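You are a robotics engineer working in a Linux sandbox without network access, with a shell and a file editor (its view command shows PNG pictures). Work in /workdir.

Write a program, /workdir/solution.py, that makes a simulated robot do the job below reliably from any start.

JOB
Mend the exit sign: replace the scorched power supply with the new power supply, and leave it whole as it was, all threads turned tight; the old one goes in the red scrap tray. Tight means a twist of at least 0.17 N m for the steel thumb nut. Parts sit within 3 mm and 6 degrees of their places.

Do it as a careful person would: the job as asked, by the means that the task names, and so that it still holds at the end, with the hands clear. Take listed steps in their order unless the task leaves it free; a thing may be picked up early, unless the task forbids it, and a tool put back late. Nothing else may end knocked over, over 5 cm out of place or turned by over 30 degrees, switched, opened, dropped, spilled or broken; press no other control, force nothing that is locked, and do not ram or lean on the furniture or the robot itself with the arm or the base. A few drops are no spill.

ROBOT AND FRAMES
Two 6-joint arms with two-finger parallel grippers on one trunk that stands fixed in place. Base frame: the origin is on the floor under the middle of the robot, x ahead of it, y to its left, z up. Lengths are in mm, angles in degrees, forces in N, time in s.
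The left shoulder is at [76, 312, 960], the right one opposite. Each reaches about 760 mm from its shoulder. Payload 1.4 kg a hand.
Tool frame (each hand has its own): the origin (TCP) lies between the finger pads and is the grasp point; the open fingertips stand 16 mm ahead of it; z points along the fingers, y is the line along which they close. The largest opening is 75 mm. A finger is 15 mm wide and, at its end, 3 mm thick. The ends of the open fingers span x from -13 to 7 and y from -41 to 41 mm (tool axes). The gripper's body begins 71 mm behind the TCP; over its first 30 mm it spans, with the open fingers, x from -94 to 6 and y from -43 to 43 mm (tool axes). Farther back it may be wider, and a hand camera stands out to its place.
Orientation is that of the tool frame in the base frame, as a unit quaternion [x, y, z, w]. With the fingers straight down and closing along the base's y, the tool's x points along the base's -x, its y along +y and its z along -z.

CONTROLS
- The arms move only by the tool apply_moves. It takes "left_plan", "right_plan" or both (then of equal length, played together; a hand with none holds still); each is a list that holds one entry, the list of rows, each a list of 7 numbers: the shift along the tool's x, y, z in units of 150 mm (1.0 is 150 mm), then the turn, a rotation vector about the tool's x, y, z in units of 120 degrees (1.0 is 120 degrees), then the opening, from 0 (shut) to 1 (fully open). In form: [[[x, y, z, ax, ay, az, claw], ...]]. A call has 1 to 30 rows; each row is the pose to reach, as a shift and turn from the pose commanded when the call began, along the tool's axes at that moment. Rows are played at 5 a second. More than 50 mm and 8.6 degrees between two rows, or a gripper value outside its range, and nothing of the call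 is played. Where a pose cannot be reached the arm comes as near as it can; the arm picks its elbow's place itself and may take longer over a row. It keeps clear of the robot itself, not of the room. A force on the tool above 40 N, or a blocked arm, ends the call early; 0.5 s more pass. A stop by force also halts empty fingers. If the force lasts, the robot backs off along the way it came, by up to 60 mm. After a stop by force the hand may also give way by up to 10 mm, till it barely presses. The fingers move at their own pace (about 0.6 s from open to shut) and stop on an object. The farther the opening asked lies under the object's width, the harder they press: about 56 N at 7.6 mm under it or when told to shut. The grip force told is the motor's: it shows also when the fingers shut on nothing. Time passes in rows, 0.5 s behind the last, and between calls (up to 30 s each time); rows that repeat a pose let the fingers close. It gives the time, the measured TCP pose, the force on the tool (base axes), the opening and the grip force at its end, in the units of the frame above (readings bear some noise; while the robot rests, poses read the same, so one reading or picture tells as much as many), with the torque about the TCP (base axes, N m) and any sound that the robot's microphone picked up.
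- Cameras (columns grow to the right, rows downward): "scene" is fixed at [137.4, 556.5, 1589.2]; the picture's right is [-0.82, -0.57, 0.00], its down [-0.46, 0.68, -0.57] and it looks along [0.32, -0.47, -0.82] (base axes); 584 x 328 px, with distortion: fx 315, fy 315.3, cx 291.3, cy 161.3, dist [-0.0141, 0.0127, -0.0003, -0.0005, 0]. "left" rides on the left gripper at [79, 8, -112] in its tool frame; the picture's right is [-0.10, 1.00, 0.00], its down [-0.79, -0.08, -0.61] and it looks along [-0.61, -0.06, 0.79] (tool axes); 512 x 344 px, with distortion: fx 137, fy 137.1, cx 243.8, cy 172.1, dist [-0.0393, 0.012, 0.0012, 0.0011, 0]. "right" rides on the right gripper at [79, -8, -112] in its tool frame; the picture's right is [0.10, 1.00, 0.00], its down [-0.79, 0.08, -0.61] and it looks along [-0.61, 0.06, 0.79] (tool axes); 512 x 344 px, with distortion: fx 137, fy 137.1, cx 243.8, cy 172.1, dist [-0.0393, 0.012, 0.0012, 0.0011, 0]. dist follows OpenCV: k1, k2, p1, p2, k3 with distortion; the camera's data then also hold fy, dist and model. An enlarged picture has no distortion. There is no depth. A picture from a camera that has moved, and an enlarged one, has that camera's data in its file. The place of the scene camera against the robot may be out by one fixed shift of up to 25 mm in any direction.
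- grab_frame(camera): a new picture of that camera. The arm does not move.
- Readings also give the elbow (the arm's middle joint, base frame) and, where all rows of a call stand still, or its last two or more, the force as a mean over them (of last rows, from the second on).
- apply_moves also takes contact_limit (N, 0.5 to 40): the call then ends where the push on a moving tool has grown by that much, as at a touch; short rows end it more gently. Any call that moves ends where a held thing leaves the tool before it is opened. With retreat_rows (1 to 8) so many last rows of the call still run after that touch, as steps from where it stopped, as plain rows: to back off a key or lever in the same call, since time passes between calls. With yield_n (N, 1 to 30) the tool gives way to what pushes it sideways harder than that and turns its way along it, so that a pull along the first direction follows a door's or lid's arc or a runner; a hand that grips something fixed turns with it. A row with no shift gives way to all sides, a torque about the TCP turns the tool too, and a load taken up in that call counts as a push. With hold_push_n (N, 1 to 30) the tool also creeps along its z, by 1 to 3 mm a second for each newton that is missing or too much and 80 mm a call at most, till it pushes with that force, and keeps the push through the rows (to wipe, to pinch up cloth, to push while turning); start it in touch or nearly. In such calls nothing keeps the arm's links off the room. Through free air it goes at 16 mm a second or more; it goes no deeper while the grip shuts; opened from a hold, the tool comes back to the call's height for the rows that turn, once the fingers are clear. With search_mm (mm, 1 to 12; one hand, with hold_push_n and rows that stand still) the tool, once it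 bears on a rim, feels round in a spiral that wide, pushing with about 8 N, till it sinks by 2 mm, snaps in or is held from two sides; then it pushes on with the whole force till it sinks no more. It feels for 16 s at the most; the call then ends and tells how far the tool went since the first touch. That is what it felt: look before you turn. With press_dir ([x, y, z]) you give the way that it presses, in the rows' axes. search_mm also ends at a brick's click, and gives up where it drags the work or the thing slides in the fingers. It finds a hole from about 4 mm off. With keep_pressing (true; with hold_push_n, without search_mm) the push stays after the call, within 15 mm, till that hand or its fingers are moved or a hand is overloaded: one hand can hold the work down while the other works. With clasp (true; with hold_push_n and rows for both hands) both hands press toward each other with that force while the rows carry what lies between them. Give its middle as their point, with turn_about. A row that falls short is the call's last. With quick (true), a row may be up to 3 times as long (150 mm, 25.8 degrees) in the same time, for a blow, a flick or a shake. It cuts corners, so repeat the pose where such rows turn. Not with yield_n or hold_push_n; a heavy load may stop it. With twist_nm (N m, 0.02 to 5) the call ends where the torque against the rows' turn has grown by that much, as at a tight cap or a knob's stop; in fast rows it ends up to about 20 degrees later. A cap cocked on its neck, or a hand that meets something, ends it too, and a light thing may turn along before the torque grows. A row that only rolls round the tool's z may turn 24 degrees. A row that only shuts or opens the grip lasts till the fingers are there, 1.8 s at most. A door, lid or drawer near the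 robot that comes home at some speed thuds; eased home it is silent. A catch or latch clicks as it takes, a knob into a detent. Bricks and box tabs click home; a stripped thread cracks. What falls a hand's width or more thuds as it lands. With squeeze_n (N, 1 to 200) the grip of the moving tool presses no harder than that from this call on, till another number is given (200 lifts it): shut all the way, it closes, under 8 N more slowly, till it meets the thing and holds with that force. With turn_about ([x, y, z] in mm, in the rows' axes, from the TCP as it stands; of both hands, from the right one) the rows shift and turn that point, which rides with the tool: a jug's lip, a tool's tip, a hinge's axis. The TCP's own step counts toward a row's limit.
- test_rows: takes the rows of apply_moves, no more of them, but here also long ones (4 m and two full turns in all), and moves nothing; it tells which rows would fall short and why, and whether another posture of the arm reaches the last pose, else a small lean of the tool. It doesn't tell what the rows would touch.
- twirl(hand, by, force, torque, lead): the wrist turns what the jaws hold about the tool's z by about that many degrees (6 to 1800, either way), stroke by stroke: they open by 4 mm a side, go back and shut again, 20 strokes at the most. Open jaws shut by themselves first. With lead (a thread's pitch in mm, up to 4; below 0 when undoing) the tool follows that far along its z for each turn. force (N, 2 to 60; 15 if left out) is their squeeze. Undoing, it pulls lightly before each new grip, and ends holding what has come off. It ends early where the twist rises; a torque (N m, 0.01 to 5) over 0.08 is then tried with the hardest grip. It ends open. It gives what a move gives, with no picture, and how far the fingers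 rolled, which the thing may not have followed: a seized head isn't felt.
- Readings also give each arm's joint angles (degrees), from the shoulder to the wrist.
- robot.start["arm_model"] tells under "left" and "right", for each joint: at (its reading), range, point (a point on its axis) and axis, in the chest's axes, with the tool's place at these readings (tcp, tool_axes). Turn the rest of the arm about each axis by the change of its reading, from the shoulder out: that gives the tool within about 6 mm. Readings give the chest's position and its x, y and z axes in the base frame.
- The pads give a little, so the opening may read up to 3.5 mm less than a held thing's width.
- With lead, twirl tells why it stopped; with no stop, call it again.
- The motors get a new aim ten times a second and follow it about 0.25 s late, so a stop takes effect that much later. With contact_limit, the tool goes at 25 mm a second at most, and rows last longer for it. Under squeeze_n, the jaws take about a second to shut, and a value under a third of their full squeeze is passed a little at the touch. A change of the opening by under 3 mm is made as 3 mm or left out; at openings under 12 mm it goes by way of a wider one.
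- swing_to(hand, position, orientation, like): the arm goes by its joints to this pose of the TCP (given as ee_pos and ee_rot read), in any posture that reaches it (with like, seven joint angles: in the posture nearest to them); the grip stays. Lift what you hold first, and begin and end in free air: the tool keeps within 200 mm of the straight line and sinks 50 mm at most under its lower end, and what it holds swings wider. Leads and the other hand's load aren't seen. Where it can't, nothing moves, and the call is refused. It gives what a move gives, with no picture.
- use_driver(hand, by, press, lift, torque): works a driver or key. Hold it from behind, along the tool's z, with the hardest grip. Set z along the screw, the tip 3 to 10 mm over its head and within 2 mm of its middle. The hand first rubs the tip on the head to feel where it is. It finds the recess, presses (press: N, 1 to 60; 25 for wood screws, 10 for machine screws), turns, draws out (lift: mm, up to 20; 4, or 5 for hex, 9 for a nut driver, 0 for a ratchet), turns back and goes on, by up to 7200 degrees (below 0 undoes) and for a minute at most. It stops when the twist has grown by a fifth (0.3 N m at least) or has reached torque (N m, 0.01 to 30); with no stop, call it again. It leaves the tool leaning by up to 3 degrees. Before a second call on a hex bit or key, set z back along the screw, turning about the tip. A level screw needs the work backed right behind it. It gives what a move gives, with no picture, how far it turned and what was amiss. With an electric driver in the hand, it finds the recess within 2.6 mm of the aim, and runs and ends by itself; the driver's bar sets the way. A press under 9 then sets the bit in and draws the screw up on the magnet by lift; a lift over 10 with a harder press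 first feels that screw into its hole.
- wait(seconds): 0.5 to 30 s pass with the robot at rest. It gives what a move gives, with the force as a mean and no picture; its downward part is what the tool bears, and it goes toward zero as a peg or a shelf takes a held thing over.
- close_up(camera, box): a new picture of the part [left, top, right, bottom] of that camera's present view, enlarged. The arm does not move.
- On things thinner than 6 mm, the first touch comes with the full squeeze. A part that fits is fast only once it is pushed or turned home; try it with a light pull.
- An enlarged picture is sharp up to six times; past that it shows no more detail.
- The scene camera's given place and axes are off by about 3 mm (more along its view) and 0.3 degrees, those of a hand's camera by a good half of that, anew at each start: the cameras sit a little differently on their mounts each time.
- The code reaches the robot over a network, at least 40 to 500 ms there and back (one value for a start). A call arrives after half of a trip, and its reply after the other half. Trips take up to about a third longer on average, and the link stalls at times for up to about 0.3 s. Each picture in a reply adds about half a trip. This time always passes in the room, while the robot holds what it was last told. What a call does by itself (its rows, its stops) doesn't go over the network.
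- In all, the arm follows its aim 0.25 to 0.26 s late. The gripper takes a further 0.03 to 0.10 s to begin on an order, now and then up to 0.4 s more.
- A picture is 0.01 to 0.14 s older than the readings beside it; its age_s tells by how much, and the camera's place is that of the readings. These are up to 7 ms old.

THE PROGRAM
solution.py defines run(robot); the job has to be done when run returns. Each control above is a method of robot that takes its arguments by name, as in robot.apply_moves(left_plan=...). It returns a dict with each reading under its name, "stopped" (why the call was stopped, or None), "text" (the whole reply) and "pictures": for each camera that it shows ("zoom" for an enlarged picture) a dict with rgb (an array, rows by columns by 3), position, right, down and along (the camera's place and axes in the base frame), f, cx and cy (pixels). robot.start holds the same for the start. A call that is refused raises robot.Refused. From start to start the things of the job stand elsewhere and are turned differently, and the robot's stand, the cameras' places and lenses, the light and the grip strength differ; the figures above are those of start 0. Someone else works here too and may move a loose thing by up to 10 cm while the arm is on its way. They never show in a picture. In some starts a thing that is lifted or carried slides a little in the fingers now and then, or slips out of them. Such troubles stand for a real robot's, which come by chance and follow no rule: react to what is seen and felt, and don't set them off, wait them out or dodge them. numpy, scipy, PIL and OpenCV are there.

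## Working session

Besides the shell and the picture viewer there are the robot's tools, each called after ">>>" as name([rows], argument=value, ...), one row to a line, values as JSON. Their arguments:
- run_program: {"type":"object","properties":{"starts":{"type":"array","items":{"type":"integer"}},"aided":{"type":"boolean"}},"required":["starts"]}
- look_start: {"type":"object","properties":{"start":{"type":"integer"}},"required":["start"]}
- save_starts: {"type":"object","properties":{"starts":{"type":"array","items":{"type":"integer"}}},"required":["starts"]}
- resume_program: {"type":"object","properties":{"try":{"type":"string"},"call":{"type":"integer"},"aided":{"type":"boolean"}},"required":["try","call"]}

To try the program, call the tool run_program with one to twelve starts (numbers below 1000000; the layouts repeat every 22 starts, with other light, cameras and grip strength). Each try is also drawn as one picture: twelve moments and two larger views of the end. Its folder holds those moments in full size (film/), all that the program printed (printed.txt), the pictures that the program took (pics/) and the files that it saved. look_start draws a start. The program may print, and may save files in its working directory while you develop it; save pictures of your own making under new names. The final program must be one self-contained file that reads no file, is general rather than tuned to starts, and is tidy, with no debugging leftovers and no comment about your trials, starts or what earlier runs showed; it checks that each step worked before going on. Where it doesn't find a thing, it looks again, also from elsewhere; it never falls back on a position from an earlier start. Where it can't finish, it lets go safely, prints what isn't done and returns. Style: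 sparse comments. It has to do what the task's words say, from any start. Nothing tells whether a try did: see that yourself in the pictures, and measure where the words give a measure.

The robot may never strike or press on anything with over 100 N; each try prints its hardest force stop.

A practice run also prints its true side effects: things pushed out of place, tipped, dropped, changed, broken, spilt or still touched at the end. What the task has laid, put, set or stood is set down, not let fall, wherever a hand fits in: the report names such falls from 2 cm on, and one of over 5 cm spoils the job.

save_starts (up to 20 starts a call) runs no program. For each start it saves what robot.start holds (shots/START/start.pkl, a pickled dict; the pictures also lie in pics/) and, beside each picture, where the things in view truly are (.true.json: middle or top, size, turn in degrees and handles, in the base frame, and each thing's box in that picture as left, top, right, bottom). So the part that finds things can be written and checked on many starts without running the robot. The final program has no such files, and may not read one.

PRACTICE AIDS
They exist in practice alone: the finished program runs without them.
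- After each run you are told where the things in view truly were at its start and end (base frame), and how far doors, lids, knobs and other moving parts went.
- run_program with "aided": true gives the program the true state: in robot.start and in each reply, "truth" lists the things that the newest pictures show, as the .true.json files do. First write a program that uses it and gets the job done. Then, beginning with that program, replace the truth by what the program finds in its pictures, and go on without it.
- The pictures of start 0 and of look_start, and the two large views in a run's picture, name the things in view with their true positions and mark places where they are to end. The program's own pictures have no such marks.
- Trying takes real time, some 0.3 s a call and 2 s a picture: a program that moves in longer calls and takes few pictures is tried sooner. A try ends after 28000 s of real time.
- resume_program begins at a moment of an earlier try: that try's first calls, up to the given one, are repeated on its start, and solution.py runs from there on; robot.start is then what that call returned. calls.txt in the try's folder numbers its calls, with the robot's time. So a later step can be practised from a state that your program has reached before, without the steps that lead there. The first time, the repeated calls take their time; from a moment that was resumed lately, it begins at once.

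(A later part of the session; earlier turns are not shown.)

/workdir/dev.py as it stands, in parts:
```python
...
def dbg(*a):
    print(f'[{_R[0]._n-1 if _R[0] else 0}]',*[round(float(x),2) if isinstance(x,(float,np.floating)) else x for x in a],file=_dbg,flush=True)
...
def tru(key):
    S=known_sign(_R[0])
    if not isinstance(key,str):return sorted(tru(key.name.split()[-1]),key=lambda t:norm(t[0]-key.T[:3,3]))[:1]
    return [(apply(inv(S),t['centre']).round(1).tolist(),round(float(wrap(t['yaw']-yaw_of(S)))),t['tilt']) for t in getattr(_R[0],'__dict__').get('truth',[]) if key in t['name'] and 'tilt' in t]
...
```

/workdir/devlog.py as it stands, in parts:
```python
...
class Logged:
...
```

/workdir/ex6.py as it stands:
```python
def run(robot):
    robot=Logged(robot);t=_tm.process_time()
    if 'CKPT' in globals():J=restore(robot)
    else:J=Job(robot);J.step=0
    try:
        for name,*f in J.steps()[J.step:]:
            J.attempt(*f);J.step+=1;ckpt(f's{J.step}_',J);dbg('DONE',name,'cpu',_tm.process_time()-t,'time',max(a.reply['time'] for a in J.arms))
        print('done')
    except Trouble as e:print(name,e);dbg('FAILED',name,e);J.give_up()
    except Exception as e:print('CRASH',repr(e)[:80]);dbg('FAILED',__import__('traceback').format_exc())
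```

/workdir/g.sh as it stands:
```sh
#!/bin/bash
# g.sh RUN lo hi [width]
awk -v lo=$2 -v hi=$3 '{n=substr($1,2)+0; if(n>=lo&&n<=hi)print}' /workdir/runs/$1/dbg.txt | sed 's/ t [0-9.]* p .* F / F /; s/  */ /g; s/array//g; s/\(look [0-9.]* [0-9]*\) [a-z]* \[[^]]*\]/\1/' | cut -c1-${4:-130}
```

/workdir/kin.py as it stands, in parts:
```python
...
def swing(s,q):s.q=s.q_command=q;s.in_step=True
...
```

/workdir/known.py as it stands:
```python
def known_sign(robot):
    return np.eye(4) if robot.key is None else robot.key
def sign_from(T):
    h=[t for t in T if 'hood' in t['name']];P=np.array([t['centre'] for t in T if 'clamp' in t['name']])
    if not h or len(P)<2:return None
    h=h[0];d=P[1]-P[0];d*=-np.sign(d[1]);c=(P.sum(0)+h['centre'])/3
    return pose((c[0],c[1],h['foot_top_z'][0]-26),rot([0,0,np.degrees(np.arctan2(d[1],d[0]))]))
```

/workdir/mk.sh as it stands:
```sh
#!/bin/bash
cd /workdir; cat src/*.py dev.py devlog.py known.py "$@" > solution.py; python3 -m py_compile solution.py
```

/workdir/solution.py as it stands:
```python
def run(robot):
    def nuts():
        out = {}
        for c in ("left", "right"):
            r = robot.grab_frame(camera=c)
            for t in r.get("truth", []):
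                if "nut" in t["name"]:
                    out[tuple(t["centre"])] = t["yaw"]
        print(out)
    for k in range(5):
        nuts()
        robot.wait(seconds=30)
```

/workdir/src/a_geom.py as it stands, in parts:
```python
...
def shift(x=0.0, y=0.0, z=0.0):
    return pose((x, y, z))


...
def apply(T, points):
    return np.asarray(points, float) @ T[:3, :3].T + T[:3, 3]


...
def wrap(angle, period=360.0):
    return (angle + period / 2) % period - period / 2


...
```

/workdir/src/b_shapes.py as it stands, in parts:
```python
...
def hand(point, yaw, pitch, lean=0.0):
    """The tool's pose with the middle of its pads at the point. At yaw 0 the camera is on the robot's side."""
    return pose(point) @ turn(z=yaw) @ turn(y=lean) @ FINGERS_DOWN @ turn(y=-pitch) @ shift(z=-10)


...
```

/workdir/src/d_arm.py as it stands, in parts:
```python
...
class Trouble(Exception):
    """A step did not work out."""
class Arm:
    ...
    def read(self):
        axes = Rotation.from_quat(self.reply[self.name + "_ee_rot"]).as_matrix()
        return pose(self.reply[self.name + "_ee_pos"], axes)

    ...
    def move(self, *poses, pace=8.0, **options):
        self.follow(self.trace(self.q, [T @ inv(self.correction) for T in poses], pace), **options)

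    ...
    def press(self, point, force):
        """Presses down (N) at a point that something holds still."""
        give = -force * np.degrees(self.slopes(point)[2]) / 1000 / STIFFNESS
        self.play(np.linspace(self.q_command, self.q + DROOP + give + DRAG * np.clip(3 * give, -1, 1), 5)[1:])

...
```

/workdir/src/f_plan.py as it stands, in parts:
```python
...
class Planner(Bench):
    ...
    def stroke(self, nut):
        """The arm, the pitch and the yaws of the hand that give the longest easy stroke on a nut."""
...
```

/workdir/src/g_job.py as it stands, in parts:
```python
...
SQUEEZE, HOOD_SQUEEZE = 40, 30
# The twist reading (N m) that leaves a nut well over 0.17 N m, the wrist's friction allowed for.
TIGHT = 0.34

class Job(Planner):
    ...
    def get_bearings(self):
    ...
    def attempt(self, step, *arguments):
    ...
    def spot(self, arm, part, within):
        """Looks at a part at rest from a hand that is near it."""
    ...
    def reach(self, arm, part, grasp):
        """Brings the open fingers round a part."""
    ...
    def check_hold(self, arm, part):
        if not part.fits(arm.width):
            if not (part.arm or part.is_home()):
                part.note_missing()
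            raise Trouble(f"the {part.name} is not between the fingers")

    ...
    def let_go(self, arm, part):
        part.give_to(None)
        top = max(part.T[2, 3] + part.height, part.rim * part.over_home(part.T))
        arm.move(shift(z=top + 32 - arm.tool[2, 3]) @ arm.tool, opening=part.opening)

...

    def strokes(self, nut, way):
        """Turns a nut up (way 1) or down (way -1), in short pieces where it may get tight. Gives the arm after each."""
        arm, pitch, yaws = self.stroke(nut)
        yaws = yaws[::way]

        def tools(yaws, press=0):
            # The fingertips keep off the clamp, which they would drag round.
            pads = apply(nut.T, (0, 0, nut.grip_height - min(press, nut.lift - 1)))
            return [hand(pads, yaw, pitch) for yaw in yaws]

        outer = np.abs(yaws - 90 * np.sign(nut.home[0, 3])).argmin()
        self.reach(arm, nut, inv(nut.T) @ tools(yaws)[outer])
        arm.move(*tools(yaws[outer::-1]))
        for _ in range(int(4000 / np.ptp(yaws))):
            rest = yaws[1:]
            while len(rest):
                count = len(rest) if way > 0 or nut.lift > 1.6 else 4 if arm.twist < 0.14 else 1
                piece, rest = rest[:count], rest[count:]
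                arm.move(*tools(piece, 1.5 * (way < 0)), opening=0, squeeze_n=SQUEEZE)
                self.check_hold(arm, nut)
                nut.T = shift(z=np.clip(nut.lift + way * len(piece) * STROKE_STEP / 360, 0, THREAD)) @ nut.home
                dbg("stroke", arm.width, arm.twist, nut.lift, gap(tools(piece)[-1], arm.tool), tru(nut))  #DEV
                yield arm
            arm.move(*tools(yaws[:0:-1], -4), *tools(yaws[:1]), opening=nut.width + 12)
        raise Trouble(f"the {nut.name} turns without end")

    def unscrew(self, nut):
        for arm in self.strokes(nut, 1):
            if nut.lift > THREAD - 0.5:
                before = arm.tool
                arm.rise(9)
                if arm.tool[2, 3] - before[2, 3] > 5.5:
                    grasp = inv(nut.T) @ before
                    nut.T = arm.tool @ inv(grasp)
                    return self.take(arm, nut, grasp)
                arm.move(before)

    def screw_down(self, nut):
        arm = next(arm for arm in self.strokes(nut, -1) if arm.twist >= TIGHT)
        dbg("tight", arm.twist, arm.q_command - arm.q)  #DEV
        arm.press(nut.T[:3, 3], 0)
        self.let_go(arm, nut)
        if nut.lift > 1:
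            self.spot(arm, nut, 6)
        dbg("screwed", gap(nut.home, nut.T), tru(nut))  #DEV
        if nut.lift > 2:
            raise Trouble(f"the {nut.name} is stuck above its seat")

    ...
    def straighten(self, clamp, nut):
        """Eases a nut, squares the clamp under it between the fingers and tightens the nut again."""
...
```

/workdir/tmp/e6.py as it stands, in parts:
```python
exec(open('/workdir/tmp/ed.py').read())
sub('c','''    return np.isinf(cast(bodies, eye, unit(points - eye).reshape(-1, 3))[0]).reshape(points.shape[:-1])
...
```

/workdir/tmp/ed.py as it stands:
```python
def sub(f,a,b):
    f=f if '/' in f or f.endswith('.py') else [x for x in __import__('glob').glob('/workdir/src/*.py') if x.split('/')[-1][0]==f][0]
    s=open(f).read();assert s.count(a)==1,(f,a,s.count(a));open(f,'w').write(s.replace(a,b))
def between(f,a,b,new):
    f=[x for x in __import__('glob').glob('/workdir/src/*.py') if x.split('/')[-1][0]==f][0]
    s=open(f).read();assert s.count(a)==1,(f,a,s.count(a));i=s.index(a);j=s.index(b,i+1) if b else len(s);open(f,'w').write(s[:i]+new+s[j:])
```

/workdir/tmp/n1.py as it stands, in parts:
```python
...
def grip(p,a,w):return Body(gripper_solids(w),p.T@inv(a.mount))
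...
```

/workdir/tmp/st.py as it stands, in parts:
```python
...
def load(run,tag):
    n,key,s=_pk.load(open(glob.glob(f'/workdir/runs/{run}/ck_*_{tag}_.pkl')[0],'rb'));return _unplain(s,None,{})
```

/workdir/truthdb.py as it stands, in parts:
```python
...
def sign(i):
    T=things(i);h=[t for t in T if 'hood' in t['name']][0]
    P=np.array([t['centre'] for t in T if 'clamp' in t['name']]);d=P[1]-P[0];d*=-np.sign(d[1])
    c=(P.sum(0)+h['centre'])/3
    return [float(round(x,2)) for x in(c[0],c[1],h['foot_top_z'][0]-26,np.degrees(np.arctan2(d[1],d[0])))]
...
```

```bash
cd /workdir && cat devlog.py; cat > ex13.py <<'EOF'
def probe(J,nut,way,span,step,limit):
    arm,pitch,yaws=J.stroke(nut);y0=(yaws[0]+yaws[-1])/2-way*span/2
    T=lambda y:hand(apply(nut.home,(0,0,12.5)),y,pitch)
    J.reach(arm,nut,inv(nut.T)@T(90*np.sign(nut.home[0,3])))
    arm.move(*[T(y) for y in np.linspace(90*np.sign(nut.home[0,3]),y0,15)]);out=[(tru(nut)[0][1],None)]
    for y in y0+way*np.arange(step,span+1,step):
        arm.move(T(y),opening=0,squeeze_n=SQUEEZE);out.append((tru(nut)[0][1],arm.twist))
        if -way*arm.twist>limit:break
    arm.press(nut.T[:3,3],0);J.let_go(arm,nut);dbg('PROBE',way,' '.join(f'{a}:{b}' for a,b in out),'after',tru(nut)[0][1])
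def run(robot):
    for n in('left','right'):robot.start['pictures'][n]=robot.grab_frame(camera=n)['pictures'][n]
    robot=Logged(robot);J=Job(robot);J.new.found=True;J.old.found=False
    for a in J.arms:a.swing(a.q);a.opening=0;a.grip(75)
    J.make_room=lambda:None;J.get_bearings()
    J.attempt(J.finish);n=J.nuts[1]
    probe(J,n,-1,60,3,.45)
    for k in range(2):
        probe(J,n,1,48,4,9);probe(J,n,-1,90,3,.45)
EOF
./mk.sh ex13.py
```

```text
import pickle as _pk, time as _tm
class Logged:
    def __init__(s,r):
        s._r=r; s.key=None; _R[0]=s; s.start=r.start; s.Refused=r.Refused; s._f=open('log.pkl','wb'); s._n=0; s._k=0; s._put('start',{},r.start)
    def _put(s,name,kw,rep):
        d={k:v for k,v in rep.items() if k!='pictures'}
        _pk.dump((s._n,name,kw,d),s._f); s._f.flush(); s._n+=1
        if 'truth' in rep: s.truth=rep['truth'];s.key=sign_from(s.truth) if s.key is None else s.key
        if name!='close_up' and (rep.get('heard') or rep.get('stopped')) or rep.get('refused'):dbg('!!',name,rep.get('heard'),rep.get('stopped'),rep.get('refused'))
    def __getattr__(s,name):
        f=getattr(s._r,name)
        def call(**kw):
            try: rep=f(**kw)
            except s.Refused as e:
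                s._put(name,kw,{'refused':str(e)}); raise
            s._put(name,kw,rep)
            if name=='close_up':
                rep={'pictures':{'zoom':dict(rep['pictures']['zoom'],id=s._k)}};s._k+=1
            return rep
        return call
```

>>> resume_program(try="064_start853434", call=375, aided=true)

```text
start 853434: the program ran to its end; ended at 1503 s after 224 calls; force stops 0; side effects: none; picture: runs/071_start853434/film.png
truly, at the start (base frame, mm): green sign hood middle [483.0, 133.0, 783.0], turned -83.0 degrees; black end clamp middle [468.0, 260.0, 786.0], turned -83.0 degrees; black end clamp middle [498.0, 6.0, 786.0], turned 97.0 degrees; new power supply middle [383.0, 400.0, 751.0], turned -77.0 degrees; steel thumb nut middle [467.0, 266.0, 814.0], turned -83.0 degrees; steel thumb nut middle [499.0, 0.0, 814.0], turned -83.0 degrees; scrap tray top [473.0, -147.0, 743.0], turned -111.0 degrees; blue plug lead middle [313.0, 548.0, 742.0]; red scrap tray middle [473.0, -147.0, 754.0], turned -111.0 degrees; blue barrel plug middle [403.0, 526.0, 746.0], turned -83.0 degrees; red plug lead middle [299.0, 663.0, 742.0]; blue barrel plug middle [395.0, 591.0, 746.0], turned -83.0 degrees; red barrel plug middle [389.0, 640.0, 746.0], turned -83.0 degrees; red barrel plug middle [381.0, 706.0, 746.0], turned -83.0 degrees; exit sign leaflet middle [616.0, 147.0, 888.0], turned -81.0 degrees
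truly, at the end (base frame, mm): green sign hood middle [483.0, 133.0, 783.0], turned -83.0 degrees; black end clamp middle [467.0, 260.0, 786.0], turned -83.0 degrees; black end clamp middle [498.0, 6.0, 786.0], turned 92.0 degrees; steel thumb nut middle [467.0, 266.0, 814.0], turned -163.0 degrees; steel thumb nut middle [499.0, 0.0, 814.0], turned -66.0 degrees; scorched power supply middle [460.0, -141.0, 755.0], turned -51.0 degrees; scrap tray top [473.0, -147.0, 743.0], turned -111.0 degrees; red scrap tray middle [473.0, -147.0, 754.0], turned -111.0 degrees; exit sign leaflet middle [616.0, 147.0, 888.0], turned -81.0 degrees; blue barrel plug middle [403.0, 526.0, 746.0], turned -83.0 degrees; blue plug lead middle [313.0, 548.0, 742.0]
```

```bash
cd /workdir && ./g.sh 071_start853434 0 999 420 | grep -E "stroke|PROBE|TROUB|tight"
```

```text
[73] TROUBLE the right end clamp does not sit in its place
[79] stroke -160.05 right 25 [-42 105]
[86] stroke 22.9 0.02 0.12 [ 0.46 3.34 2.62 0.8 0.23 -0.4 ] [([133.7, 0.2, 75.0], 166, 0)]
[93] stroke -159.78 right 25 [-42 105]
[99] stroke 22.5 0.04 0.0 [-0.59 -0.69 -3.06 -0.15 0.06 0.57] [([133.7, 0.2, 75.0], 143, 0)]
[100] stroke 22.5 0.01 0.0 [-0.53 -1.14 -3.36 0.08 0.11 0.06] [([133.7, 0.2, 75.0], 115, 0)]
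[101] stroke 22.5 0.06 0.0 [-0.29 -0.76 -3.53 -0.28 -0.14 0.3 ] [([133.7, 0.2, 75.0], 87, 0)]
[102] stroke 22.5 0.04 0.0 [-0.03 -0.64 -3.96 -0.33 -0.19 0.17] [([133.7, 0.2, 75.0], 59, 0)]
[103] stroke 22.5 0.2 0.0 [-0.55 -0.36 -3.86 -0.62 -0.07 1.17] [([133.7, 0.2, 75.0], 32, 0)]
[104] stroke 22.5 0.16 0.0 [-0.25 -0.02 -3.61 -0.4 -0.09 0.64] [([133.7, 0.2, 75.0], 25, 0)]
[106] stroke 22.4 0.36 0.0 [-0.65 -1.08 1.07 0.55 0.06 1.84] [([133.7, 0.2, 75.0], 11, 0)]
[106] tight 0.36 [ 0.09 -0.55 -0.05 -0.32 0.61 2.2 ]
[121] stroke -159.67 right 25 [-42 105]
[140] PROBE -1 11:None 11:0.31 11:0.27 11:0.27 10:0.18 10:0.22 10:0.14 10:0.06 10:0.02 10:0.21 10:0.34 9:0.45 6:0.49 after 6
[140] stroke -159.18 right 25 [-42 105]
[159] PROBE 1 6:None 6:-0.17 7:-0.24 7:-0.01 7:-0.04 7:-0.04 7:-0.25 9:-0.35 13:-0.33 18:-0.23 22:-0.15 26:-0.14 30:-0.16 after 30
[159] stroke -159.97 right 25 [-42 105]
[182] PROBE -1 30:None 30:0.21 30:0.21 29:0.22 29:0.11 29:0.08 29:-0.03 29:0.02 29:0.22 28:0.27 25:0.21 22:0.19 20:0.34 17:0.32 14:0.38 12:0.29 9:0.47 after 9
[182] stroke -159.3 right 25 [-42 105]
[201] PROBE 1 9:None 9:-0.32 10:-0.18 10:-0.16 10:-0.07 10:0.0 10:-0.16 11:-0.26 14:-0.33 18:-0.14 23:-0.18 27:-0.13 31:-0.08 after 31
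[201] stroke -159.01 right 25 [-42 105]
[222] PROBE -1 31:None 31:0.3 31:0.21 31:0.16 31:0.09 31:0.04 31:-0.02 31:0.12 30:0.2 28:0.3 26:0.34 24:0.43 22:0.45 19:0.43 17:0.55 after 17
```

```bash
cd /workdir && ./g.sh 071_start853434 106 122 120 | grep -E "final right"
cat > ex13.py <<'EOF'
def probe(J,nut,way,squeeze,n=3,upto=99):
    arm,pitch,yaws=J.stroke(nut);yaws=yaws[::way]
    T=lambda y:hand(apply(nut.home,(0,0,13)),y,pitch)
    J.reach(arm,nut,inv(nut.T)@T(90*np.sign(nut.home[0,3])))
    arm.move(*[T(y) for y in np.linspace(90*np.sign(nut.home[0,3]),yaws[0],15)]);out=[(tru(nut)[0][1],None)]
    for k in range(1,min(len(yaws),upto),n):
        arm.move(*[T(y) for y in yaws[k:k+n]],opening=0,squeeze_n=squeeze);out.append((tru(nut)[0][1],arm.twist))
    g=arm.reply[arm.name+'_grasp_force'],arm.width,gap(T(yaws[min(k+n,len(yaws))-1]),arm.tool)
    arm.press(nut.T[:3,3],0);J.let_go(arm,nut);dbg('PROBE',way,squeeze,' '.join(f'{a}:{b}' for a,b in out),'after',tru(nut)[0][1],*g)
def run(robot):
    for n in('left','right'):robot.start['pictures'][n]=robot.grab_frame(camera=n)['pictures'][n]
    robot=Logged(robot);J=Job(robot);J.new.found=True;J.old.found=False
    for a in J.arms:a.swing(a.q);a.opening=0;a.grip(75)
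    J.make_room=lambda:None;J.get_bearings()
    for n in J.nuts[::-1]:
        probe(J,n,1,40,3,13)
        for s in (10,20,30,40,200):probe(J,n,-1,s)
        probe(J,n,1,200,1,12)
EOF
./mk.sh ex13.py
```

```text
[117] final right end clamp [ 0. -0.77 -0.03 0.04 -0.09 -4.25]
[121] final right thumb nut [ 0. 0.1 0.09 0.1 -0.17 -0.02]
```

>>> resume_program(try="064_start853434", call=375, aided=true)

```text
start 853434: the program ran to its end; ended at 1615 s after 255 calls; force stops 0; side effects: none; picture: runs/072_start853434/film.png
truly, at the start (base frame, mm): green sign hood middle [483.0, 133.0, 783.0], turned -83.0 degrees; black end clamp middle [468.0, 260.0, 786.0], turned -83.0 degrees; black end clamp middle [498.0, 6.0, 786.0], turned 97.0 degrees; new power supply middle [383.0, 400.0, 751.0], turned -77.0 degrees; steel thumb nut middle [467.0, 266.0, 814.0], turned -83.0 degrees; steel thumb nut middle [499.0, 0.0, 814.0], turned -83.0 degrees; scrap tray top [473.0, -147.0, 743.0], turned -111.0 degrees; blue plug lead middle [313.0, 548.0, 742.0]; red scrap tray middle [473.0, -147.0, 754.0], turned -111.0 degrees; blue barrel plug middle [403.0, 526.0, 746.0], turned -83.0 degrees; red plug lead middle [299.0, 663.0, 742.0]; blue barrel plug middle [395.0, 591.0, 746.0], turned -83.0 degrees; red barrel plug middle [389.0, 640.0, 746.0], turned -83.0 degrees; red barrel plug middle [381.0, 706.0, 746.0], turned -83.0 degrees; exit sign leaflet middle [616.0, 147.0, 888.0], turned -81.0 degrees
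truly, at the end (base frame, mm): green sign hood middle [483.0, 133.0, 783.0], turned -83.0 degrees; black end clamp middle [467.0, 260.0, 786.0], turned -83.0 degrees; black end clamp middle [498.0, 5.0, 786.0], turned 91.0 degrees; steel thumb nut middle [467.0, 266.0, 814.0], turned -143.0 degrees; steel thumb nut middle [499.0, 0.0, 814.0], turned -28.0 degrees; scorched power supply middle [460.0, -141.0, 755.0], turned -51.0 degrees; scrap tray top [473.0, -147.0, 743.0], turned -111.0 degrees; exit sign leaflet middle [616.0, 147.0, 888.0], turned -81.0 degrees; blue barrel plug middle [403.0, 526.0, 746.0], turned -83.0 degrees; blue plug lead middle [313.0, 548.0, 742.0]; red scrap tray middle [473.0, -147.0, 754.0], turned -111.0 degrees; blue barrel plug middle [395.0, 591.0, 746.0], turned -83.0 degrees; red barrel plug middle [389.0, 640.0, 746.0], turned -83.0 degrees; red plug lead middle [299.0, 663.0, 742.0]
```

```bash
cd /workdir && ./g.sh 072_start853434 0 999 420 | grep -E "PROBE|TROUB|tight|!!"
```

```text
[53] PROBE 1 40 16:None 37:-0.13 58:-0.07 79:-0.1 100:-0.03 after 100 34.9 22.5 [ 0.31 -0.45 -1.93 -0.04 0.17 -0.4 ]
[67] PROBE -1 10 100:None 79:0.04 58:0.05 40:0.07 39:0.12 34:0.14 34:0.03 34:0.22 after 34 13.4 23.5 [-0.13 -0.17 -3.87 -0.45 -0.58 0.86]
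[87] PROBE -1 20 34:None 28:0.19 28:0.01 28:0.21 28:0.07 27:0.24 27:0.05 27:0.2 after 27 16.8 22.5 [ 1.27 -0.82 -2.2 -0.39 -0.42 0.64]
[101] PROBE -1 30 27:None 20:0.39 20:0.12 20:0.57 19:0.17 19:0.36 15:0.26 15:0.04 after 15 27.8 23.4 [-0.53 -1.26 -1.57 -0.08 -0.04 0.28]
[115] PROBE -1 40 15:None 15:0.52 14:0.23 14:0.34 11:0.34 11:0.03 10:0.38 9:0.21 after 9 35.8 23.8 [-0.67 -1.34 -4.29 -0.73 -0.2 0.88]
[129] PROBE -1 200 9:None 9:0.29 -6:0.68 -16:0.72 -17:0.17 -18:0.75 -19:0.29 -19:0.29 after -19 60.1 22.0 [ 0. -0.47 0.84 -0.45 -0.31 1.47]
[148] PROBE 1 200 -19:None -18:-0.57 -13:-0.65 -5:-0.52 2:-0.46 10:-0.44 18:-0.24 25:-0.17 33:-0.07 40:-0.05 48:-0.05 55:-0.06 after 55 60.0 22.1 [ 0.11 0.31 0.65 0.12 0. -0.54]
[160] PROBE 1 40 -80:None -63:0.0 -45:-0.02 -25:-0.04 -4:-0.04 after -4 35.5 22.5 [ 1.08 -0.36 0.36 0.27 -0.38 -0.14]
[175] PROBE -1 10 -4:None -24:0.06 -45:0.01 -66:0.05 -83:0.07 -88:0.1 -91:0.13 -91:-0.02 after -91 9.2 22.8 [ 0.55 -0.62 -0.05 0.08 0.19 -0.1 ]
[190] PROBE -1 20 -91:None -95:0.29 -97:0.18 -97:0.04 -98:0.23 -98:0.04 -98:0.21 -98:0.03 after -98 19.6 23.4 [ 0.48 -0.65 -0.37 -0.12 0.12 0.27]
[205] PROBE -1 30 -98:None -98:0.26 -110:0.45 -110:0.17 -111:0.36 -111:0.2 -111:0.29 -112:0.29 after -112 31.5 23.9 [-0.52 -0.46 0.01 -0.2 0.21 1.51]
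[220] PROBE -1 40 -112:None -112:0.19 -113:0.57 -114:0.3 -114:0.35 -118:0.35 -118:-0.05 -119:0.35 after -119 36.5 23.7 [-0.63 -0.63 -0.16 -0.61 0.41 2.38]
[235] PROBE -1 200 -119:None -126:0.73 -127:0.15 -128:0.8 -129:0.29 -129:0.79 -130:0.37 -131:0.61 after -131 60.3 22.1 [ 1.38 -1.83 -0.81 -0.64 -0.18 3. ]
[253] PROBE 1 200 -131:None -130:-0.33 -129:-0.68 -122:-0.64 -115:-0.54 -107:-0.44 -100:-0.34 -91:-0.22 -83:-0.07 -75:-0.07 -68:-0.08 -60:-0.06 after -60 59.7 22.2 [ 0.89 0.78 -0.44 0.58 0.04 -0.29]
```

```bash
cd /workdir
python3 - <<'EOF'
exec(open('tmp/ed.py').read())
between('g','    def strokes(self, nut, way):','    def unscrew(','''    def strokes(self, nut, way):
        """Turns a nut up (way 1) or down (way -1), in short pieces where it may get tight. Gives the arm after each."""
        arm, pitch, yaws = self.stroke(nut)
        yaws, sag = yaws[::way], 0.0

        def tools(yaws, above=0.0):
            # The fingertips keep off the clamp, which they would drag round.
            pads = apply(nut.T, (0, 0, nut.grip_height + max(2.5 - nut.lift, 0) + above))
            return [hand(pads, yaw, pitch) for yaw in yaws]

        outer = np.abs(yaws - 90 * np.sign(nut.home[0, 3])).argmin()
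        self.reach(arm, nut, inv(nut.T) @ tools(yaws)[outer])
        arm.move(*tools(yaws[outer::-1]))
        for _ in range(int(4000 / np.ptp(yaws))):
            count = 3 if way < 0 and nut.lift < 1.6 else len(yaws)
            for piece in np.split(yaws[1:], range(count, len(yaws) - 1, count)):
                arm.move(*tools(piece, -1.5 * (way < 0 and nut.lift > 4)), opening=0, squeeze_n=SQUEEZE)
                self.check_hold(arm, nut)
                nut.T = shift(z=np.clip(nut.lift + way * len(piece) * STROKE_STEP / 360, 0, THREAD)) @ nut.home
                dbg("stroke", arm.width, arm.twist, nut.lift, gap(tools(piece)[-1], arm.tool), tru(nut))  #DEV
                yield arm
            arm.move(*tools(yaws[:0:-1], sag + 4), *tools(yaws[:1], sag), opening=nut.width + 12)
            sag = np.clip(sag + 0.6 * gap(arm.tool, tools(yaws)[0])[2], -4, 4)
            dbg("sag", sag, gap(tools(yaws)[0], arm.tool)[2])  #DEV
        raise Trouble(f"the {nut.name} turns without end")

''')
sub('g','''        arm = next(arm for arm in self.strokes(nut, -1) if arm.twist >= TIGHT)
        dbg("tight", arm.twist, arm.q_command - arm.q)  #DEV
''','''        """Turns a nut till the fingers keep slipping on it."""
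        twists = collections.deque([0.0] * 6, 6)
        for arm in self.strokes(nut, -1):
            twists.append(arm.twist)
            if np.mean(twists) >= TIGHT:
                break
        dbg("tight", np.mean(twists), list(twists), arm.reply[arm.name + "_grasp_force"])  #DEV
''')
sub('g','''        if nut.lift > 1:
            self.spot(arm, nut, 6)''','''        if nut.lift > 0.6:
            self.spot(arm, nut, 6)''')
sub('g','''# The twist reading (N m) that leaves a nut well over 0.17 N m, the wrist's friction allowed for.
TIGHT = 0.34''','''# The mean twist reading (N m) that leaves a nut over 0.17 N m, the wrist's friction allowed for.
TIGHT = 0.25''')
EOF
cat > ex14.py <<'EOF'
_run=run
def probe(J,nut):
    arm,pitch,yaws=J.stroke(nut)
    T=lambda y:hand(apply(nut.home,(0,0,13)),y,pitch)
    J.reach(arm,nut,inv(nut.T)@T(90*np.sign(nut.home[0,3])))
    arm.move(*[T(y) for y in np.linspace(90*np.sign(nut.home[0,3]),yaws[0],15)]);out=[(tru(nut)[0][1],None)]
    for y in yaws[1:12]:
        arm.move(T(y),opening=0,squeeze_n=200);out.append((tru(nut)[0][1],arm.twist))
    arm.press(nut.T[:3,3],0);J.let_go(arm,nut);dbg('PROBE',nut.name,' '.join(f'{wrap(a-out[0][0])}:{b}' for a,b in out[1:]))
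_fin=Job.finish
def _finish(J):
    _fin(J)
    for n in J.nuts[::-1]:probe(J,n)
Job.finish=_finish
EOF
./mk.sh ex6.py ex14.py
```

```text
(no output)
```

>>> run_program(starts=[853434,156], aided=true)

```text
start 853434: the program ran to its end; ended at 1251 s after 445 calls; force stops 0; side effects: none; picture: runs/073_start853434/film.png
truly, at the start (base frame, mm): green sign hood middle [483.0, 133.0, 783.0], turned -83.0 degrees; black end clamp middle [468.0, 260.0, 786.0], turned -83.0 degrees; black end clamp middle [498.0, 6.0, 786.0], turned 97.0 degrees; new power supply middle [383.0, 400.0, 751.0], turned -77.0 degrees; steel thumb nut middle [467.0, 266.0, 814.0], turned -83.0 degrees; steel thumb nut middle [499.0, 0.0, 814.0], turned -83.0 degrees; scrap tray top [473.0, -147.0, 743.0], turned -111.0 degrees; blue plug lead middle [313.0, 548.0, 742.0]; red scrap tray middle [473.0, -147.0, 754.0], turned -111.0 degrees; blue barrel plug middle [403.0, 526.0, 746.0], turned -83.0 degrees; red plug lead middle [299.0, 663.0, 742.0]; blue barrel plug middle [395.0, 591.0, 746.0], turned -83.0 degrees; red barrel plug middle [389.0, 640.0, 746.0], turned -83.0 degrees; red barrel plug middle [381.0, 706.0, 746.0], turned -83.0 degrees; exit sign leaflet middle [616.0, 147.0, 888.0], turned -81.0 degrees
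truly, at the end (base frame, mm): green sign hood middle [483.0, 133.0, 783.0], turned -83.0 degrees; black end clamp middle [467.0, 260.0, 786.0], turned -83.0 degrees; black end clamp middle [497.0, 6.0, 786.0], turned 94.0 degrees; new power supply middle [483.0, 133.0, 772.0], turned -83.0 degrees; steel thumb nut middle [467.0, 266.0, 814.0], turned -142.0 degrees; steel thumb nut middle [499.0, 0.0, 814.0], turned -27.0 degrees; scorched power supply middle [460.0, -140.0, 755.0], turned -51.0 degrees; scrap tray top [473.0, -147.0, 743.0], turned -111.0 degrees; exit sign leaflet middle [616.0, 147.0, 888.0], turned -81.0 degrees; blue barrel plug middle [403.0, 526.0, 746.0], turned -83.0 degrees; red scrap tray middle [473.0, -147.0, 754.0], turned -111.0 degrees; blue plug lead middle [313.0, 548.0, 742.0]; blue barrel plug middle [395.0, 591.0, 746.0], turned -83.0 degrees; red barrel plug middle [389.0, 640.0, 746.0], turned -83.0 degrees; red plug lead middle [299.0, 663.0, 742.0]
done

start 156: the program ran to its end; ended at 1315 s after 455 calls; force stops 0; side effects: none; picture: runs/073_start156/film.png
truly, at the start (base frame, mm): green sign hood middle [515.0, 88.0, 789.0], turned -91.0 degrees; black end clamp middle [518.0, 216.0, 791.0], turned -91.0 degrees; black end clamp middle [512.0, -40.0, 791.0], turned 89.0 degrees; new power supply middle [534.0, 402.0, 757.0], turned -31.0 degrees; steel thumb nut middle [518.0, 222.0, 819.0], turned -91.0 degrees; steel thumb nut middle [511.0, -46.0, 819.0], turned -91.0 degrees; scrap tray top [454.0, -165.0, 749.0], turned -120.0 degrees; blue plug lead middle [406.0, 523.0, 748.0]; red scrap tray middle [454.0, -165.0, 760.0], turned -120.0 degrees; red plug lead middle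 [409.0, 639.0, 748.0]; blue barrel plug middle [492.0, 488.0, 752.0], turned -91.0 degrees; blue barrel plug middle [494.0, 554.0, 752.0], turned -92.0 degrees; red barrel plug middle [495.0, 603.0, 752.0], turned -91.0 degrees; red barrel plug middle [497.0, 669.0, 752.0], turned -92.0 degrees
truly, at the end (base frame, mm): green sign hood middle [515.0, 88.0, 789.0], turned -91.0 degrees; black end clamp middle [518.0, 216.0, 791.0], turned -91.0 degrees; black end clamp middle [512.0, -39.0, 791.0], turned 88.0 degrees; new power supply middle [515.0, 88.0, 778.0], turned -92.0 degrees; steel thumb nut middle [518.0, 222.0, 820.0], turned -53.0 degrees; steel thumb nut middle [511.0, -46.0, 820.0], turned -80.0 degrees; scorched power supply middle [443.0, -159.0, 761.0], turned -29.0 degrees; scrap tray top [454.0, -165.0, 749.0], turned -120.0 degrees; exit sign leaflet middle [654.0, 191.0, 894.0], turned -88.0 degrees; blue barrel plug middle [492.0, 488.0, 752.0], turned -91.0 degrees; red scrap tray middle [454.0, -165.0, 760.0], turned -120.0 degrees; blue plug lead middle [406.0, 523.0, 748.0]; blue barrel plug middle [494.0, 554.0, 752.0], turned -92.0 degrees; red barrel plug middle [495.0, 603.0, 752.0], turned -91.0 degrees; red plug lead middle [409.0, 639.0, 748.0]
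done
```

```bash
cd /workdir && for s in 853434 156; do ./g.sh 073_start$s 0 999 200 | grep -E "PROBE|TROUB|tight |!!|final .*clamp"; grep " sag " runs/073_start$s/dbg.txt | awk '{printf "%.1f ", $4}'; echo; done
```

```text
[154] !! apply_moves pop None None
[176] !! apply_moves snap None None
[315] tight 0.31 [0.14, 0.33, 0.43, 0.37, 0.07, 0.51] 39.2
[392] tight 0.26 [0.06, 0.06, 0.07, 0.49, 0.52, 0.39] 38.3
[401] final left end clamp [-0.53 -0.67 0.07 0.03 -0.05 -0.2 ]
[403] final right end clamp [-0.53 -0.56 0.05 -0.1 -0.37 -2.39]
[426] PROBE right thumb nut 1.0:-0.18 5.0:-0.36 13.0:-0.3 20.0:-0.23 27.0:-0.19 35.0:-0.12 42.0:-0.06 49.0:-0.11 56.0:-0.1 63.0:-0.02 70.0:-0.04
[445] PROBE left thumb nut 0.0:0.0 1.0:-0.37 6.0:-0.51 13.0:-0.41 21.0:-0.28 29.0:-0.2 37.0:-0.09 44.0:-0.07 52.0:-0.06 59.0:-0.05 66.0:-0.11
-0.1 -0.5 0.2 0.2 0.9 -0.9 0.0 0.0 0.2 -0.4 -0.6 0.2 0.5 0.1 0.6 0.5 -1.1 0.6 0.1 0.8 -2.5 1.4 0.5 0.2 0.1 -0.3 0.6 -0.7 0.5 0.2 1.5 0.1 -1.2 -0.4 0.7 0.6 0.4 -0.1 -0.7 -0.4 0.2 -0.5 0.2 -1.0 0.3 -0.2 0.7 -1.0 -1.1 0.0 0.9 -0.8 0.5 -0.6 1.4 -0.1 -1.3 0.2 
[151] !! apply_moves pop None None
[177] !! apply_moves snap None None
[327] tight 0.26 [0.39, 0.33, 0.1, 0.34, 0.0, 0.39] 35.3
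[402] tight 0.26 [0.09, 0.24, 0.62, 0.2, 0.22, 0.21] 34.3
[411] final left end clamp [ 0.52 -0.32 0.13 0.03 0.41 0.42]
[413] final right end clamp [-0.34 -0.15 0.53 0.14 -0.16 -0.14]
[436] PROBE right thumb nut 0.0:0.06 0.0:-0.3 5.0:-0.44 13.0:-0.38 20.0:-0.27 28.0:-0.14 35.0:-0.04 43.0:-0.05 50.0:-0.09 57.0:-0.06 64.0:-0.08
[455] PROBE left thumb nut 1.0:-0.14 1.0:0.05 1.0:-0.19 6.0:-0.37 13.0:-0.21 21.0:-0.11 29.0:-0.09 36.0:-0.04 43.0:-0.09 50.0:-0.08 57.0:-0.05
-0.2 0.5 1.1 -0.7 0.3 1.0 -0.2 0.0 -0.0 -1.2 1.0 -0.3 0.8 -1.4 -0.0 -0.3 1.4 -0.1 1.5 -0.2 -0.9 0.6 -0.5 -0.0 -0.3 0.3 -1.7 1.3 0.4 1.2 -0.1 0.3 -1.6 0.9 1.4 -1.1 -1.5 1.2 1.1 -0.7 -0.4 0.3 0.1 -1.4 1.2 -0.1 -2.2 -0.1 0.5 0.1 0.0 -1.0 1.8 -0.4 -0.5 -1.2 1.8 -1.3 0.0 -0.2 0.6 0.5 
```

```bash
cd /workdir && cat > tmp/cy.py <<'EOF'
import pickle,sys
f=open(f'runs/{sys.argv[1]}/log.pkl','rb');last=None
while True:
    try:n,name,kw,d=pickle.load(f)
    except EOFError:break
    c=[t for t in d.get('truth',[]) if 'clamp' in t['name'] and t['centre'][1]<100]
    if n>int(sys.argv[2]) and c and c[0]['yaw']!=last:last=c[0]['yaw'];print(n,name,c[0]['centre'],last)
EOF
python3 tmp/cy.py 073_start853434 215; ./g.sh 073_start853434 284 316 130 | grep -E "stroke|sag"; ./g.sh 073_start853434 240 262 130 | grep -E "stroke -|look|reach"
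```

```text
216 apply_moves [374.0, 26.0, 760.0] 36.0
222 apply_moves [496.0, 5.0, 852.0] 97.0
277 apply_moves [499.0, 6.0, 786.0] 98.0
279 apply_moves [497.0, 6.0, 786.0] 94.0
[284] stroke 23.3 0.03 1.0 [-1.08 0.88 -0.89 0.28 0.13 0.28] [([134.0, 0.3, 76.0], 123, 0)]
[285] stroke 23.3 0.05 0.94 [-0.67 1.04 -1.54 0.39 0.12 0.09] [([134.0, 0.3, 76.0], 103, 0)]
[286] stroke 23.1 0.03 0.88 [-0.16 1.42 -1.19 0.25 0.01 0.24] [([134.0, 0.3, 76.0], 83, 0)]
[287] stroke 23.1 0.08 0.82 [ 0.26 1.38 -0.87 0.26 -0.07 0.22] [([134.0, 0.3, 76.0], 62, 0)]
[288] sag -0.67 -0.36
[289] stroke 23.9 0.04 0.77 [-1.55 -0.3 0.11 0.15 0.27 0.24] [([134.0, 0.3, 76.0], 40, 0)]
[290] stroke 23.9 0.06 0.71 [-1.62 -0.08 -0.3 0.06 0.01 0.16] [([134.0, 0.3, 76.0], 19, 0)]
[291] stroke 23.9 0.06 0.65 [-1.24 0.43 -0.67 0.41 0.3 0.14] [([134.0, 0.3, 76.0], -2, 0)]
[292] stroke 23.9 0.04 0.59 [-0.77 0.5 -0.67 0.22 0.02 0.12] [([134.0, 0.3, 76.0], -23, 0)]
[293] stroke 23.9 0.06 0.53 [-0.61 0.66 -1.02 0.12 -0. 0.33] [([134.0, 0.3, 76.0], -43, 0)]
[294] stroke 23.9 0.05 0.47 [-0.4 0.51 -1.28 0.05 -0.07 0.15] [([134.0, 0.3, 76.0], -64, 0)]
[295] stroke 23.9 0.04 0.42 [-0.53 0.73 -1.12 0.19 -0.21 0. ] [([134.0, 0.3, 76.0], -85, 0)]
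[296] sag -0.8 0.23
[297] stroke 23.5 0.05 0.36 [-0.77 0.53 -1.98 0.23 0.42 0.19] [([134.0, 0.3, 76.0], -107, 0)]
[298] stroke 23.5 0.06 0.3 [-1.14 0.56 -2.28 0.08 0.21 0.48] [([134.0, 0.3, 75.0], -128, 0)]
[299] stroke 23.4 0.06 0.24 [-1.2 0.67 -2.28 0.23 0.22 0.5 ] [([134.0, 0.3, 75.0], -150, 0)]
[300] stroke 23.4 0.01 0.18 [-0.82 0.78 -2.69 0.19 -0.05 0.44] [([134.0, 0.3, 75.0], -171, 0)]
[301] stroke 23.4 0.06 0.12 [-0.87 0.7 -3.24 -0.04 -0.06 0.23] [([134.0, 0.3, 75.0], 167, 0)]
[302] stroke 23.3 0.06 0.07 [-0.43 0.92 -2.94 0.15 -0.01 0.14] [([134.0, 0.3, 75.0], 145, 0)]
[303] stroke 23.3 0.08 0.01 [-0.09 1.02 -2.88 0.07 0.16 0.15] [([134.0, 0.3, 75.0], 123, 0)]
[304] sag -0.52 -0.47
[305] stroke 22.6 0.01 0.0 [-1.17 -0.13 -1.74 0.02 -0. 0.09] [([134.0, 0.3, 75.0], 104, 0)]
[306] stroke 22.6 0.04 0.0 [-1.02 -0.38 -2.15 0.05 -0.02 0.24] [([134.0, 0.3, 75.0], 84, 0)]
[307] stroke 22.5 0.08 0.0 [-1.02 -0.19 -1.83 0.28 0.18 -0.01] [([134.0, 0.3, 75.0], 63, 0)]
[308] stroke 22.5 0.05 0.0 [-0.74 -0.5 -2.62 0.09 -0.04 0.19] [([134.0, 0.3, 75.0], 42, 0)]
[309] stroke 22.5 0.14 0.0 [-0.29 -0.06 -3.1 -0.11 -0.12 1.03] [([134.0, 0.3, 75.0], 22, 0)]
[310] stroke 22.5 0.33 0.0 [-0.39 0.06 -2.83 -0.23 -0.15 1.94] [([134.0, 0.3, 75.0], 3, 0)]
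[311] stroke 22.9 0.43 0.0 [-0.49 0.15 -2.33 -0.31 -0.51 2.56] [([134.0, 0.3, 75.0], -11, 0)]
[312] sag -0.67 0.25
[313] stroke 23.7 0.37 0.0 [-2.08 0.17 -0.31 0.9 0.34 1.96] [([134.0, 0.3, 75.0], -13, 0)]
[314] stroke 23.1 0.07 0.0 [-0.63 -0.72 -0.74 0.18 0.36 0.2 ] [([134.0, 0.3, 75.0], -13, 0)]
[315] stroke 23.1 0.51 0.0 [-1.3 0.28 -0.45 0.87 0.01 3.04] [([134.0, 0.3, 75.0], -14, 0)]
[240] fit158 look 0.97 264 [-1.06 -0.72 1.24 -0.13 0.02 0.15]
[242] fit160 look 0.96 261 [-0.32 -0.61 0.79 -0.06 -0.01 0.05]
[244] fit162 look 0.97 263 [-0.57 -0.46 1.02 -0.07 -0.01 0.05]
[246] fit164 look 0.97 262 [-0.77 -0.49 0.88 -0.09 0.02 0.06]
[248] fit166 look 0.95 257 [-0.24 -0.11 1.04 -0.02 -0.03 0.12]
[250] fit168 look 0.97 266 [-0.23 -0.03 0.09 -0.07 -0.02 0.05]
[253] fit170 look 0.98 275 [ 0.36 0.27 -0.72 -0.35 -0.12 -0.07]
[253] stroke -161.91 right 25 [-42 105]
[255] fit172 look 0.97 366 [-1.46 -0.81 0.2 -0.27 -0.1 0.22]
[257] fit175 look 0.97 333 [-1.27 -0.49 0.28 -0.19 -0.12 0.12]
[257] reach right thumb nut [-0.59 1.35 1.71]
```

```bash
cd /workdir; ./g.sh 073_start853434 268 283 130 | grep -E "stroke|sag"; python3 - <<'EOF'
import pickle
f=open('/workdir/runs/073_start853434/log.pkl','rb')
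while True:
    try:n,name,kw,d=pickle.load(f)
    except EOFError:break
    if 258<=n<=284:
        c=[(t['centre'],t['yaw']) for t in d.get('truth',[]) if 'clamp' in t['name'] and t['centre'][1]<100]
        print(n,len(kw.get('right_plan',[[]])[0]),c,d.get('right_width'),d.get('right_ee_pos'),d.get('right_contact_force'))
EOF
```

```text
[268] sag -0.57 -1.25
[269] stroke 22.5 0.06 3.27 [-0.1 1.03 -2.88 0.23 -0.32 0.14] [([134.0, 0.3, 78.0], -154, 0)]
[270] sag -0.33 -0.4
[271] stroke 22.6 0.0 2.87 [-0.84 0.23 -2.32 -0.19 0.13 0.14] [([134.0, 0.3, 78.0], 68, 0)]
[272] sag -0.73 0.67
[273] stroke 23.7 0.03 2.46 [-0.23 0.87 -0.2 0.09 0.07 0.08] [([134.0, 0.3, 78.0], -77, 0)]
[274] sag -1.09 0.6
[275] stroke 23.9 0.07 2.05 [-0.12 1.04 -0.32 0.19 -0.08 0.28] [([134.0, 0.3, 77.0], 135, 0)]
[276] sag -1.34 0.42
[277] stroke 22.6 0.04 1.64 [-0.41 0.76 -3.23 0.01 0.26 0.23] [([134.0, 0.3, 77.0], -18, 0)]
[278] sag -1.27 -0.11
[279] stroke 22.5 0.01 1.23 [-0.46 0.54 -4.87 -0.01 -0.21 0.09] [([134.0, 0.3, 76.0], -156, 0)]
[280] sag -0.89 -0.65
[281] stroke 23.5 0.01 1.17 [-1.96 -0.14 -0.72 0.11 0.52 0.34] [([134.0, 0.3, 76.0], -175, 0)]
[282] stroke 23.5 0.02 1.12 [-1.67 0.12 -0.44 0.31 0.47 0.08] [([134.0, 0.3, 76.0], 164, 0)]
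[283] stroke 23.4 0.04 1.06 [-1.43 0.53 -0.86 0.3 0.33 0.35] [([134.0, 0.3, 76.0], 144, 0)]
258 5 [([498.0, 5.0, 786.0], 97.0)] 45.6 [503.6, 7.2, 837.9] [-4.2, -2.3, 0.1]
259 24 [([498.0, 5.0, 786.0], 97.0)] 23.9 [490.6, 13.8, 835.1] [-2.5, -3.1, -0.5]
260 25 [([498.0, 5.0, 786.0], 97.0)] 35.9 [502.1, 6.7, 837.7] [-5.2, -2.4, 0.2]
261 24 [([498.0, 5.0, 786.0], 97.0)] 22.5 [491.4, 13.2, 834.5] [-6.2, -5.3, -0.5]
262 25 [([498.0, 5.0, 786.0], 97.0)] 36.5 [503.1, 6.9, 837.0] [-4.5, -2.2, -0.3]
263 24 [([498.0, 5.0, 786.0], 97.0)] 23.1 [491.0, 13.6, 833.6] [-2.6, -2.2, -0.1]
264 25 [([498.0, 5.0, 786.0], 97.0)] 36.1 [502.5, 8.0, 838.0] [-6.7, -2.4, -0.4]
265 24 [([498.0, 5.0, 786.0], 97.0)] 23.8 [491.5, 12.9, 836.4] [-3.5, -3.7, 0.6]
266 25 [([498.0, 5.0, 786.0], 97.0)] 35.8 [503.2, 8.0, 836.3] [-1.9, -0.7, 0.8]
267 24 [([498.0, 5.0, 786.0], 97.0)] 23.7 [491.7, 12.9, 834.8] [-3.8, -3.4, -0.9]
268 25 [([498.0, 5.0, 786.0], 97.0)] 35.8 [502.2, 6.7, 834.3] [-6.3, -2.3, 0.6]
269 24 [([498.0, 5.0, 786.0], 97.0)] 22.5 [491.0, 13.4, 832.1] [-5.7, -3.6, -2.6]
270 25 [([498.0, 5.0, 786.0], 97.0)] 36.5 [502.6, 6.1, 834.7] [-4.9, -3.3, -0.6]
271 24 [([498.0, 5.0, 786.0], 97.0)] 22.6 [490.2, 14.1, 832.3] [-3.5, -2.0, 0.8]
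272 25 [([498.0, 5.0, 786.0], 97.0)] 35.6 [501.9, 6.2, 835.4] [-4.7, -2.6, 0.6]
273 24 [([498.0, 5.0, 786.0], 97.0)] 23.7 [491.0, 13.6, 834.1] [-3.4, -2.2, 0.3]
274 25 [([498.0, 5.0, 786.0], 97.0)] 35.6 [502.6, 7.0, 835.0] [-0.8, -0.1, 0.8]
275 24 [([498.0, 5.0, 786.0], 97.0)] 23.9 [491.1, 13.5, 833.9] [-0.3, -2.4, 0.1]
276 25 [([498.0, 5.0, 786.0], 97.0)] 35.9 [503.0, 7.8, 834.8] [0.4, -0.2, -0.5]
277 24 [([499.0, 6.0, 786.0], 98.0)] 22.6 [490.8, 13.8, 831.1] [-6.1, -5.9, 0.1]
278 25 [([499.0, 6.0, 786.0], 98.0)] 35.6 [502.8, 7.5, 834.2] [0.0, 1.2, -0.2]
279 24 [([497.0, 6.0, 786.0], 94.0)] 22.5 [490.5, 13.7, 829.4] [-3.3, -4.3, -3.1]
280 25 [([497.0, 6.0, 786.0], 94.0)] 35.5 [502.1, 6.9, 833.7] [-4.0, -1.7, 0.3]
281 6 [([497.0, 6.0, 786.0], 94.0)] 23.5 [500.5, 7.7, 835.3] [2.9, 2.6, -0.4]
282 5 [([497.0, 6.0, 786.0], 94.0)] 23.5 [498.6, 6.8, 836.7] [4.6, 2.8, -1.2]
283 5 [([497.0, 6.0, 786.0], 94.0)] 23.4 [496.5, 7.1, 836.9] [0.2, 0.4, 0.3]
284 5 [([497.0, 6.0, 786.0], 94.0)] 23.3 [494.6, 7.9, 836.8] [-0.6, -0.5, -2.3]
```

```bash
cd /workdir && python3 - <<'EOF'
exec(open('tmp/ed.py').read())
between('g','    def strokes(self, nut, way):','    def unscrew(','''    def strokes(self, nut, way):
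        """Turns a nut up (way 1) or down (way -1), in short pieces where it may get tight. Gives the arm after each."""
        def tools(yaws, above=0.0):
            # The fingertips keep off the clamp, which they would drag round.
            pads = apply(nut.T, (0, 0, nut.grip_height + max(2.5 - nut.lift, 0) + above))
            return [hand(pads, yaw, pitch) for yaw in yaws]

        arm, pitch, yaws = self.stroke(nut)
        yaws = yaws[::way]
        outer = np.abs(yaws - 90 * np.sign(nut.home[0, 3])).argmin()
        self.reach(arm, nut, inv(nut.T) @ tools(yaws)[outer])
        arm.move(*tools(yaws[outer::-1]))
        # The first stroke down presses the nut into its thread; later ones make up for the hand's sag.
        lead = 1.5 * min(way, 0)
        for _ in range(int(4000 / np.ptp(yaws))):
            count = 3 if way < 0 and nut.lift < 1.6 else len(yaws)
            for piece in np.split(yaws[1:], range(count, len(yaws) - 1, count)):
                arm.move(*tools(piece, lead), opening=0, squeeze_n=SQUEEZE)
                self.check_hold(arm, nut)
                nut.T = shift(z=np.clip(nut.lift + way * len(piece) * STROKE_STEP / 360, 0, THREAD)) @ nut.home
                sag = gap(arm.tool, tools(piece)[-1])[2]
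                dbg("stroke", arm.width, arm.twist, nut.lift, gap(tools(piece)[-1], arm.tool), tru(nut))  #DEV
                yield arm
            lead = np.clip(lead + 0.5 * sag, -3, 5)
            dbg("sag", lead, -sag)  #DEV
            arm.move(*tools(yaws[:0:-1], 4), *tools(yaws[:1]), opening=nut.width + 12)
        raise Trouble(f"the {nut.name} turns without end")

''')
EOF
./mk.sh ex6.py ex14.py
cat > tmp/tt.sh <<'EOF'
for d in /workdir/runs/$1_*; do r=$(basename $d); echo $r; /workdir/g.sh $r 0 9999 190 | grep -E "PROBE|TROUB|tight |crack|thud|FAILED" | sed 's/\.0:/:/g; s/ thumb nut//'; grep -E "final .*clamp" $d/dbg.txt | tr -d '[]' | awk '{printf "clamp %s ", $NF}'; grep " sag " $d/dbg.txt | awk '{if($4<lo)lo=$4; if($4>hi)hi=$4; if($3<a)a=$3; if($3>b)b=$3} END{print "dev",lo,hi,"lead",a,b}'; done
EOF
```

```text
(no output)
```

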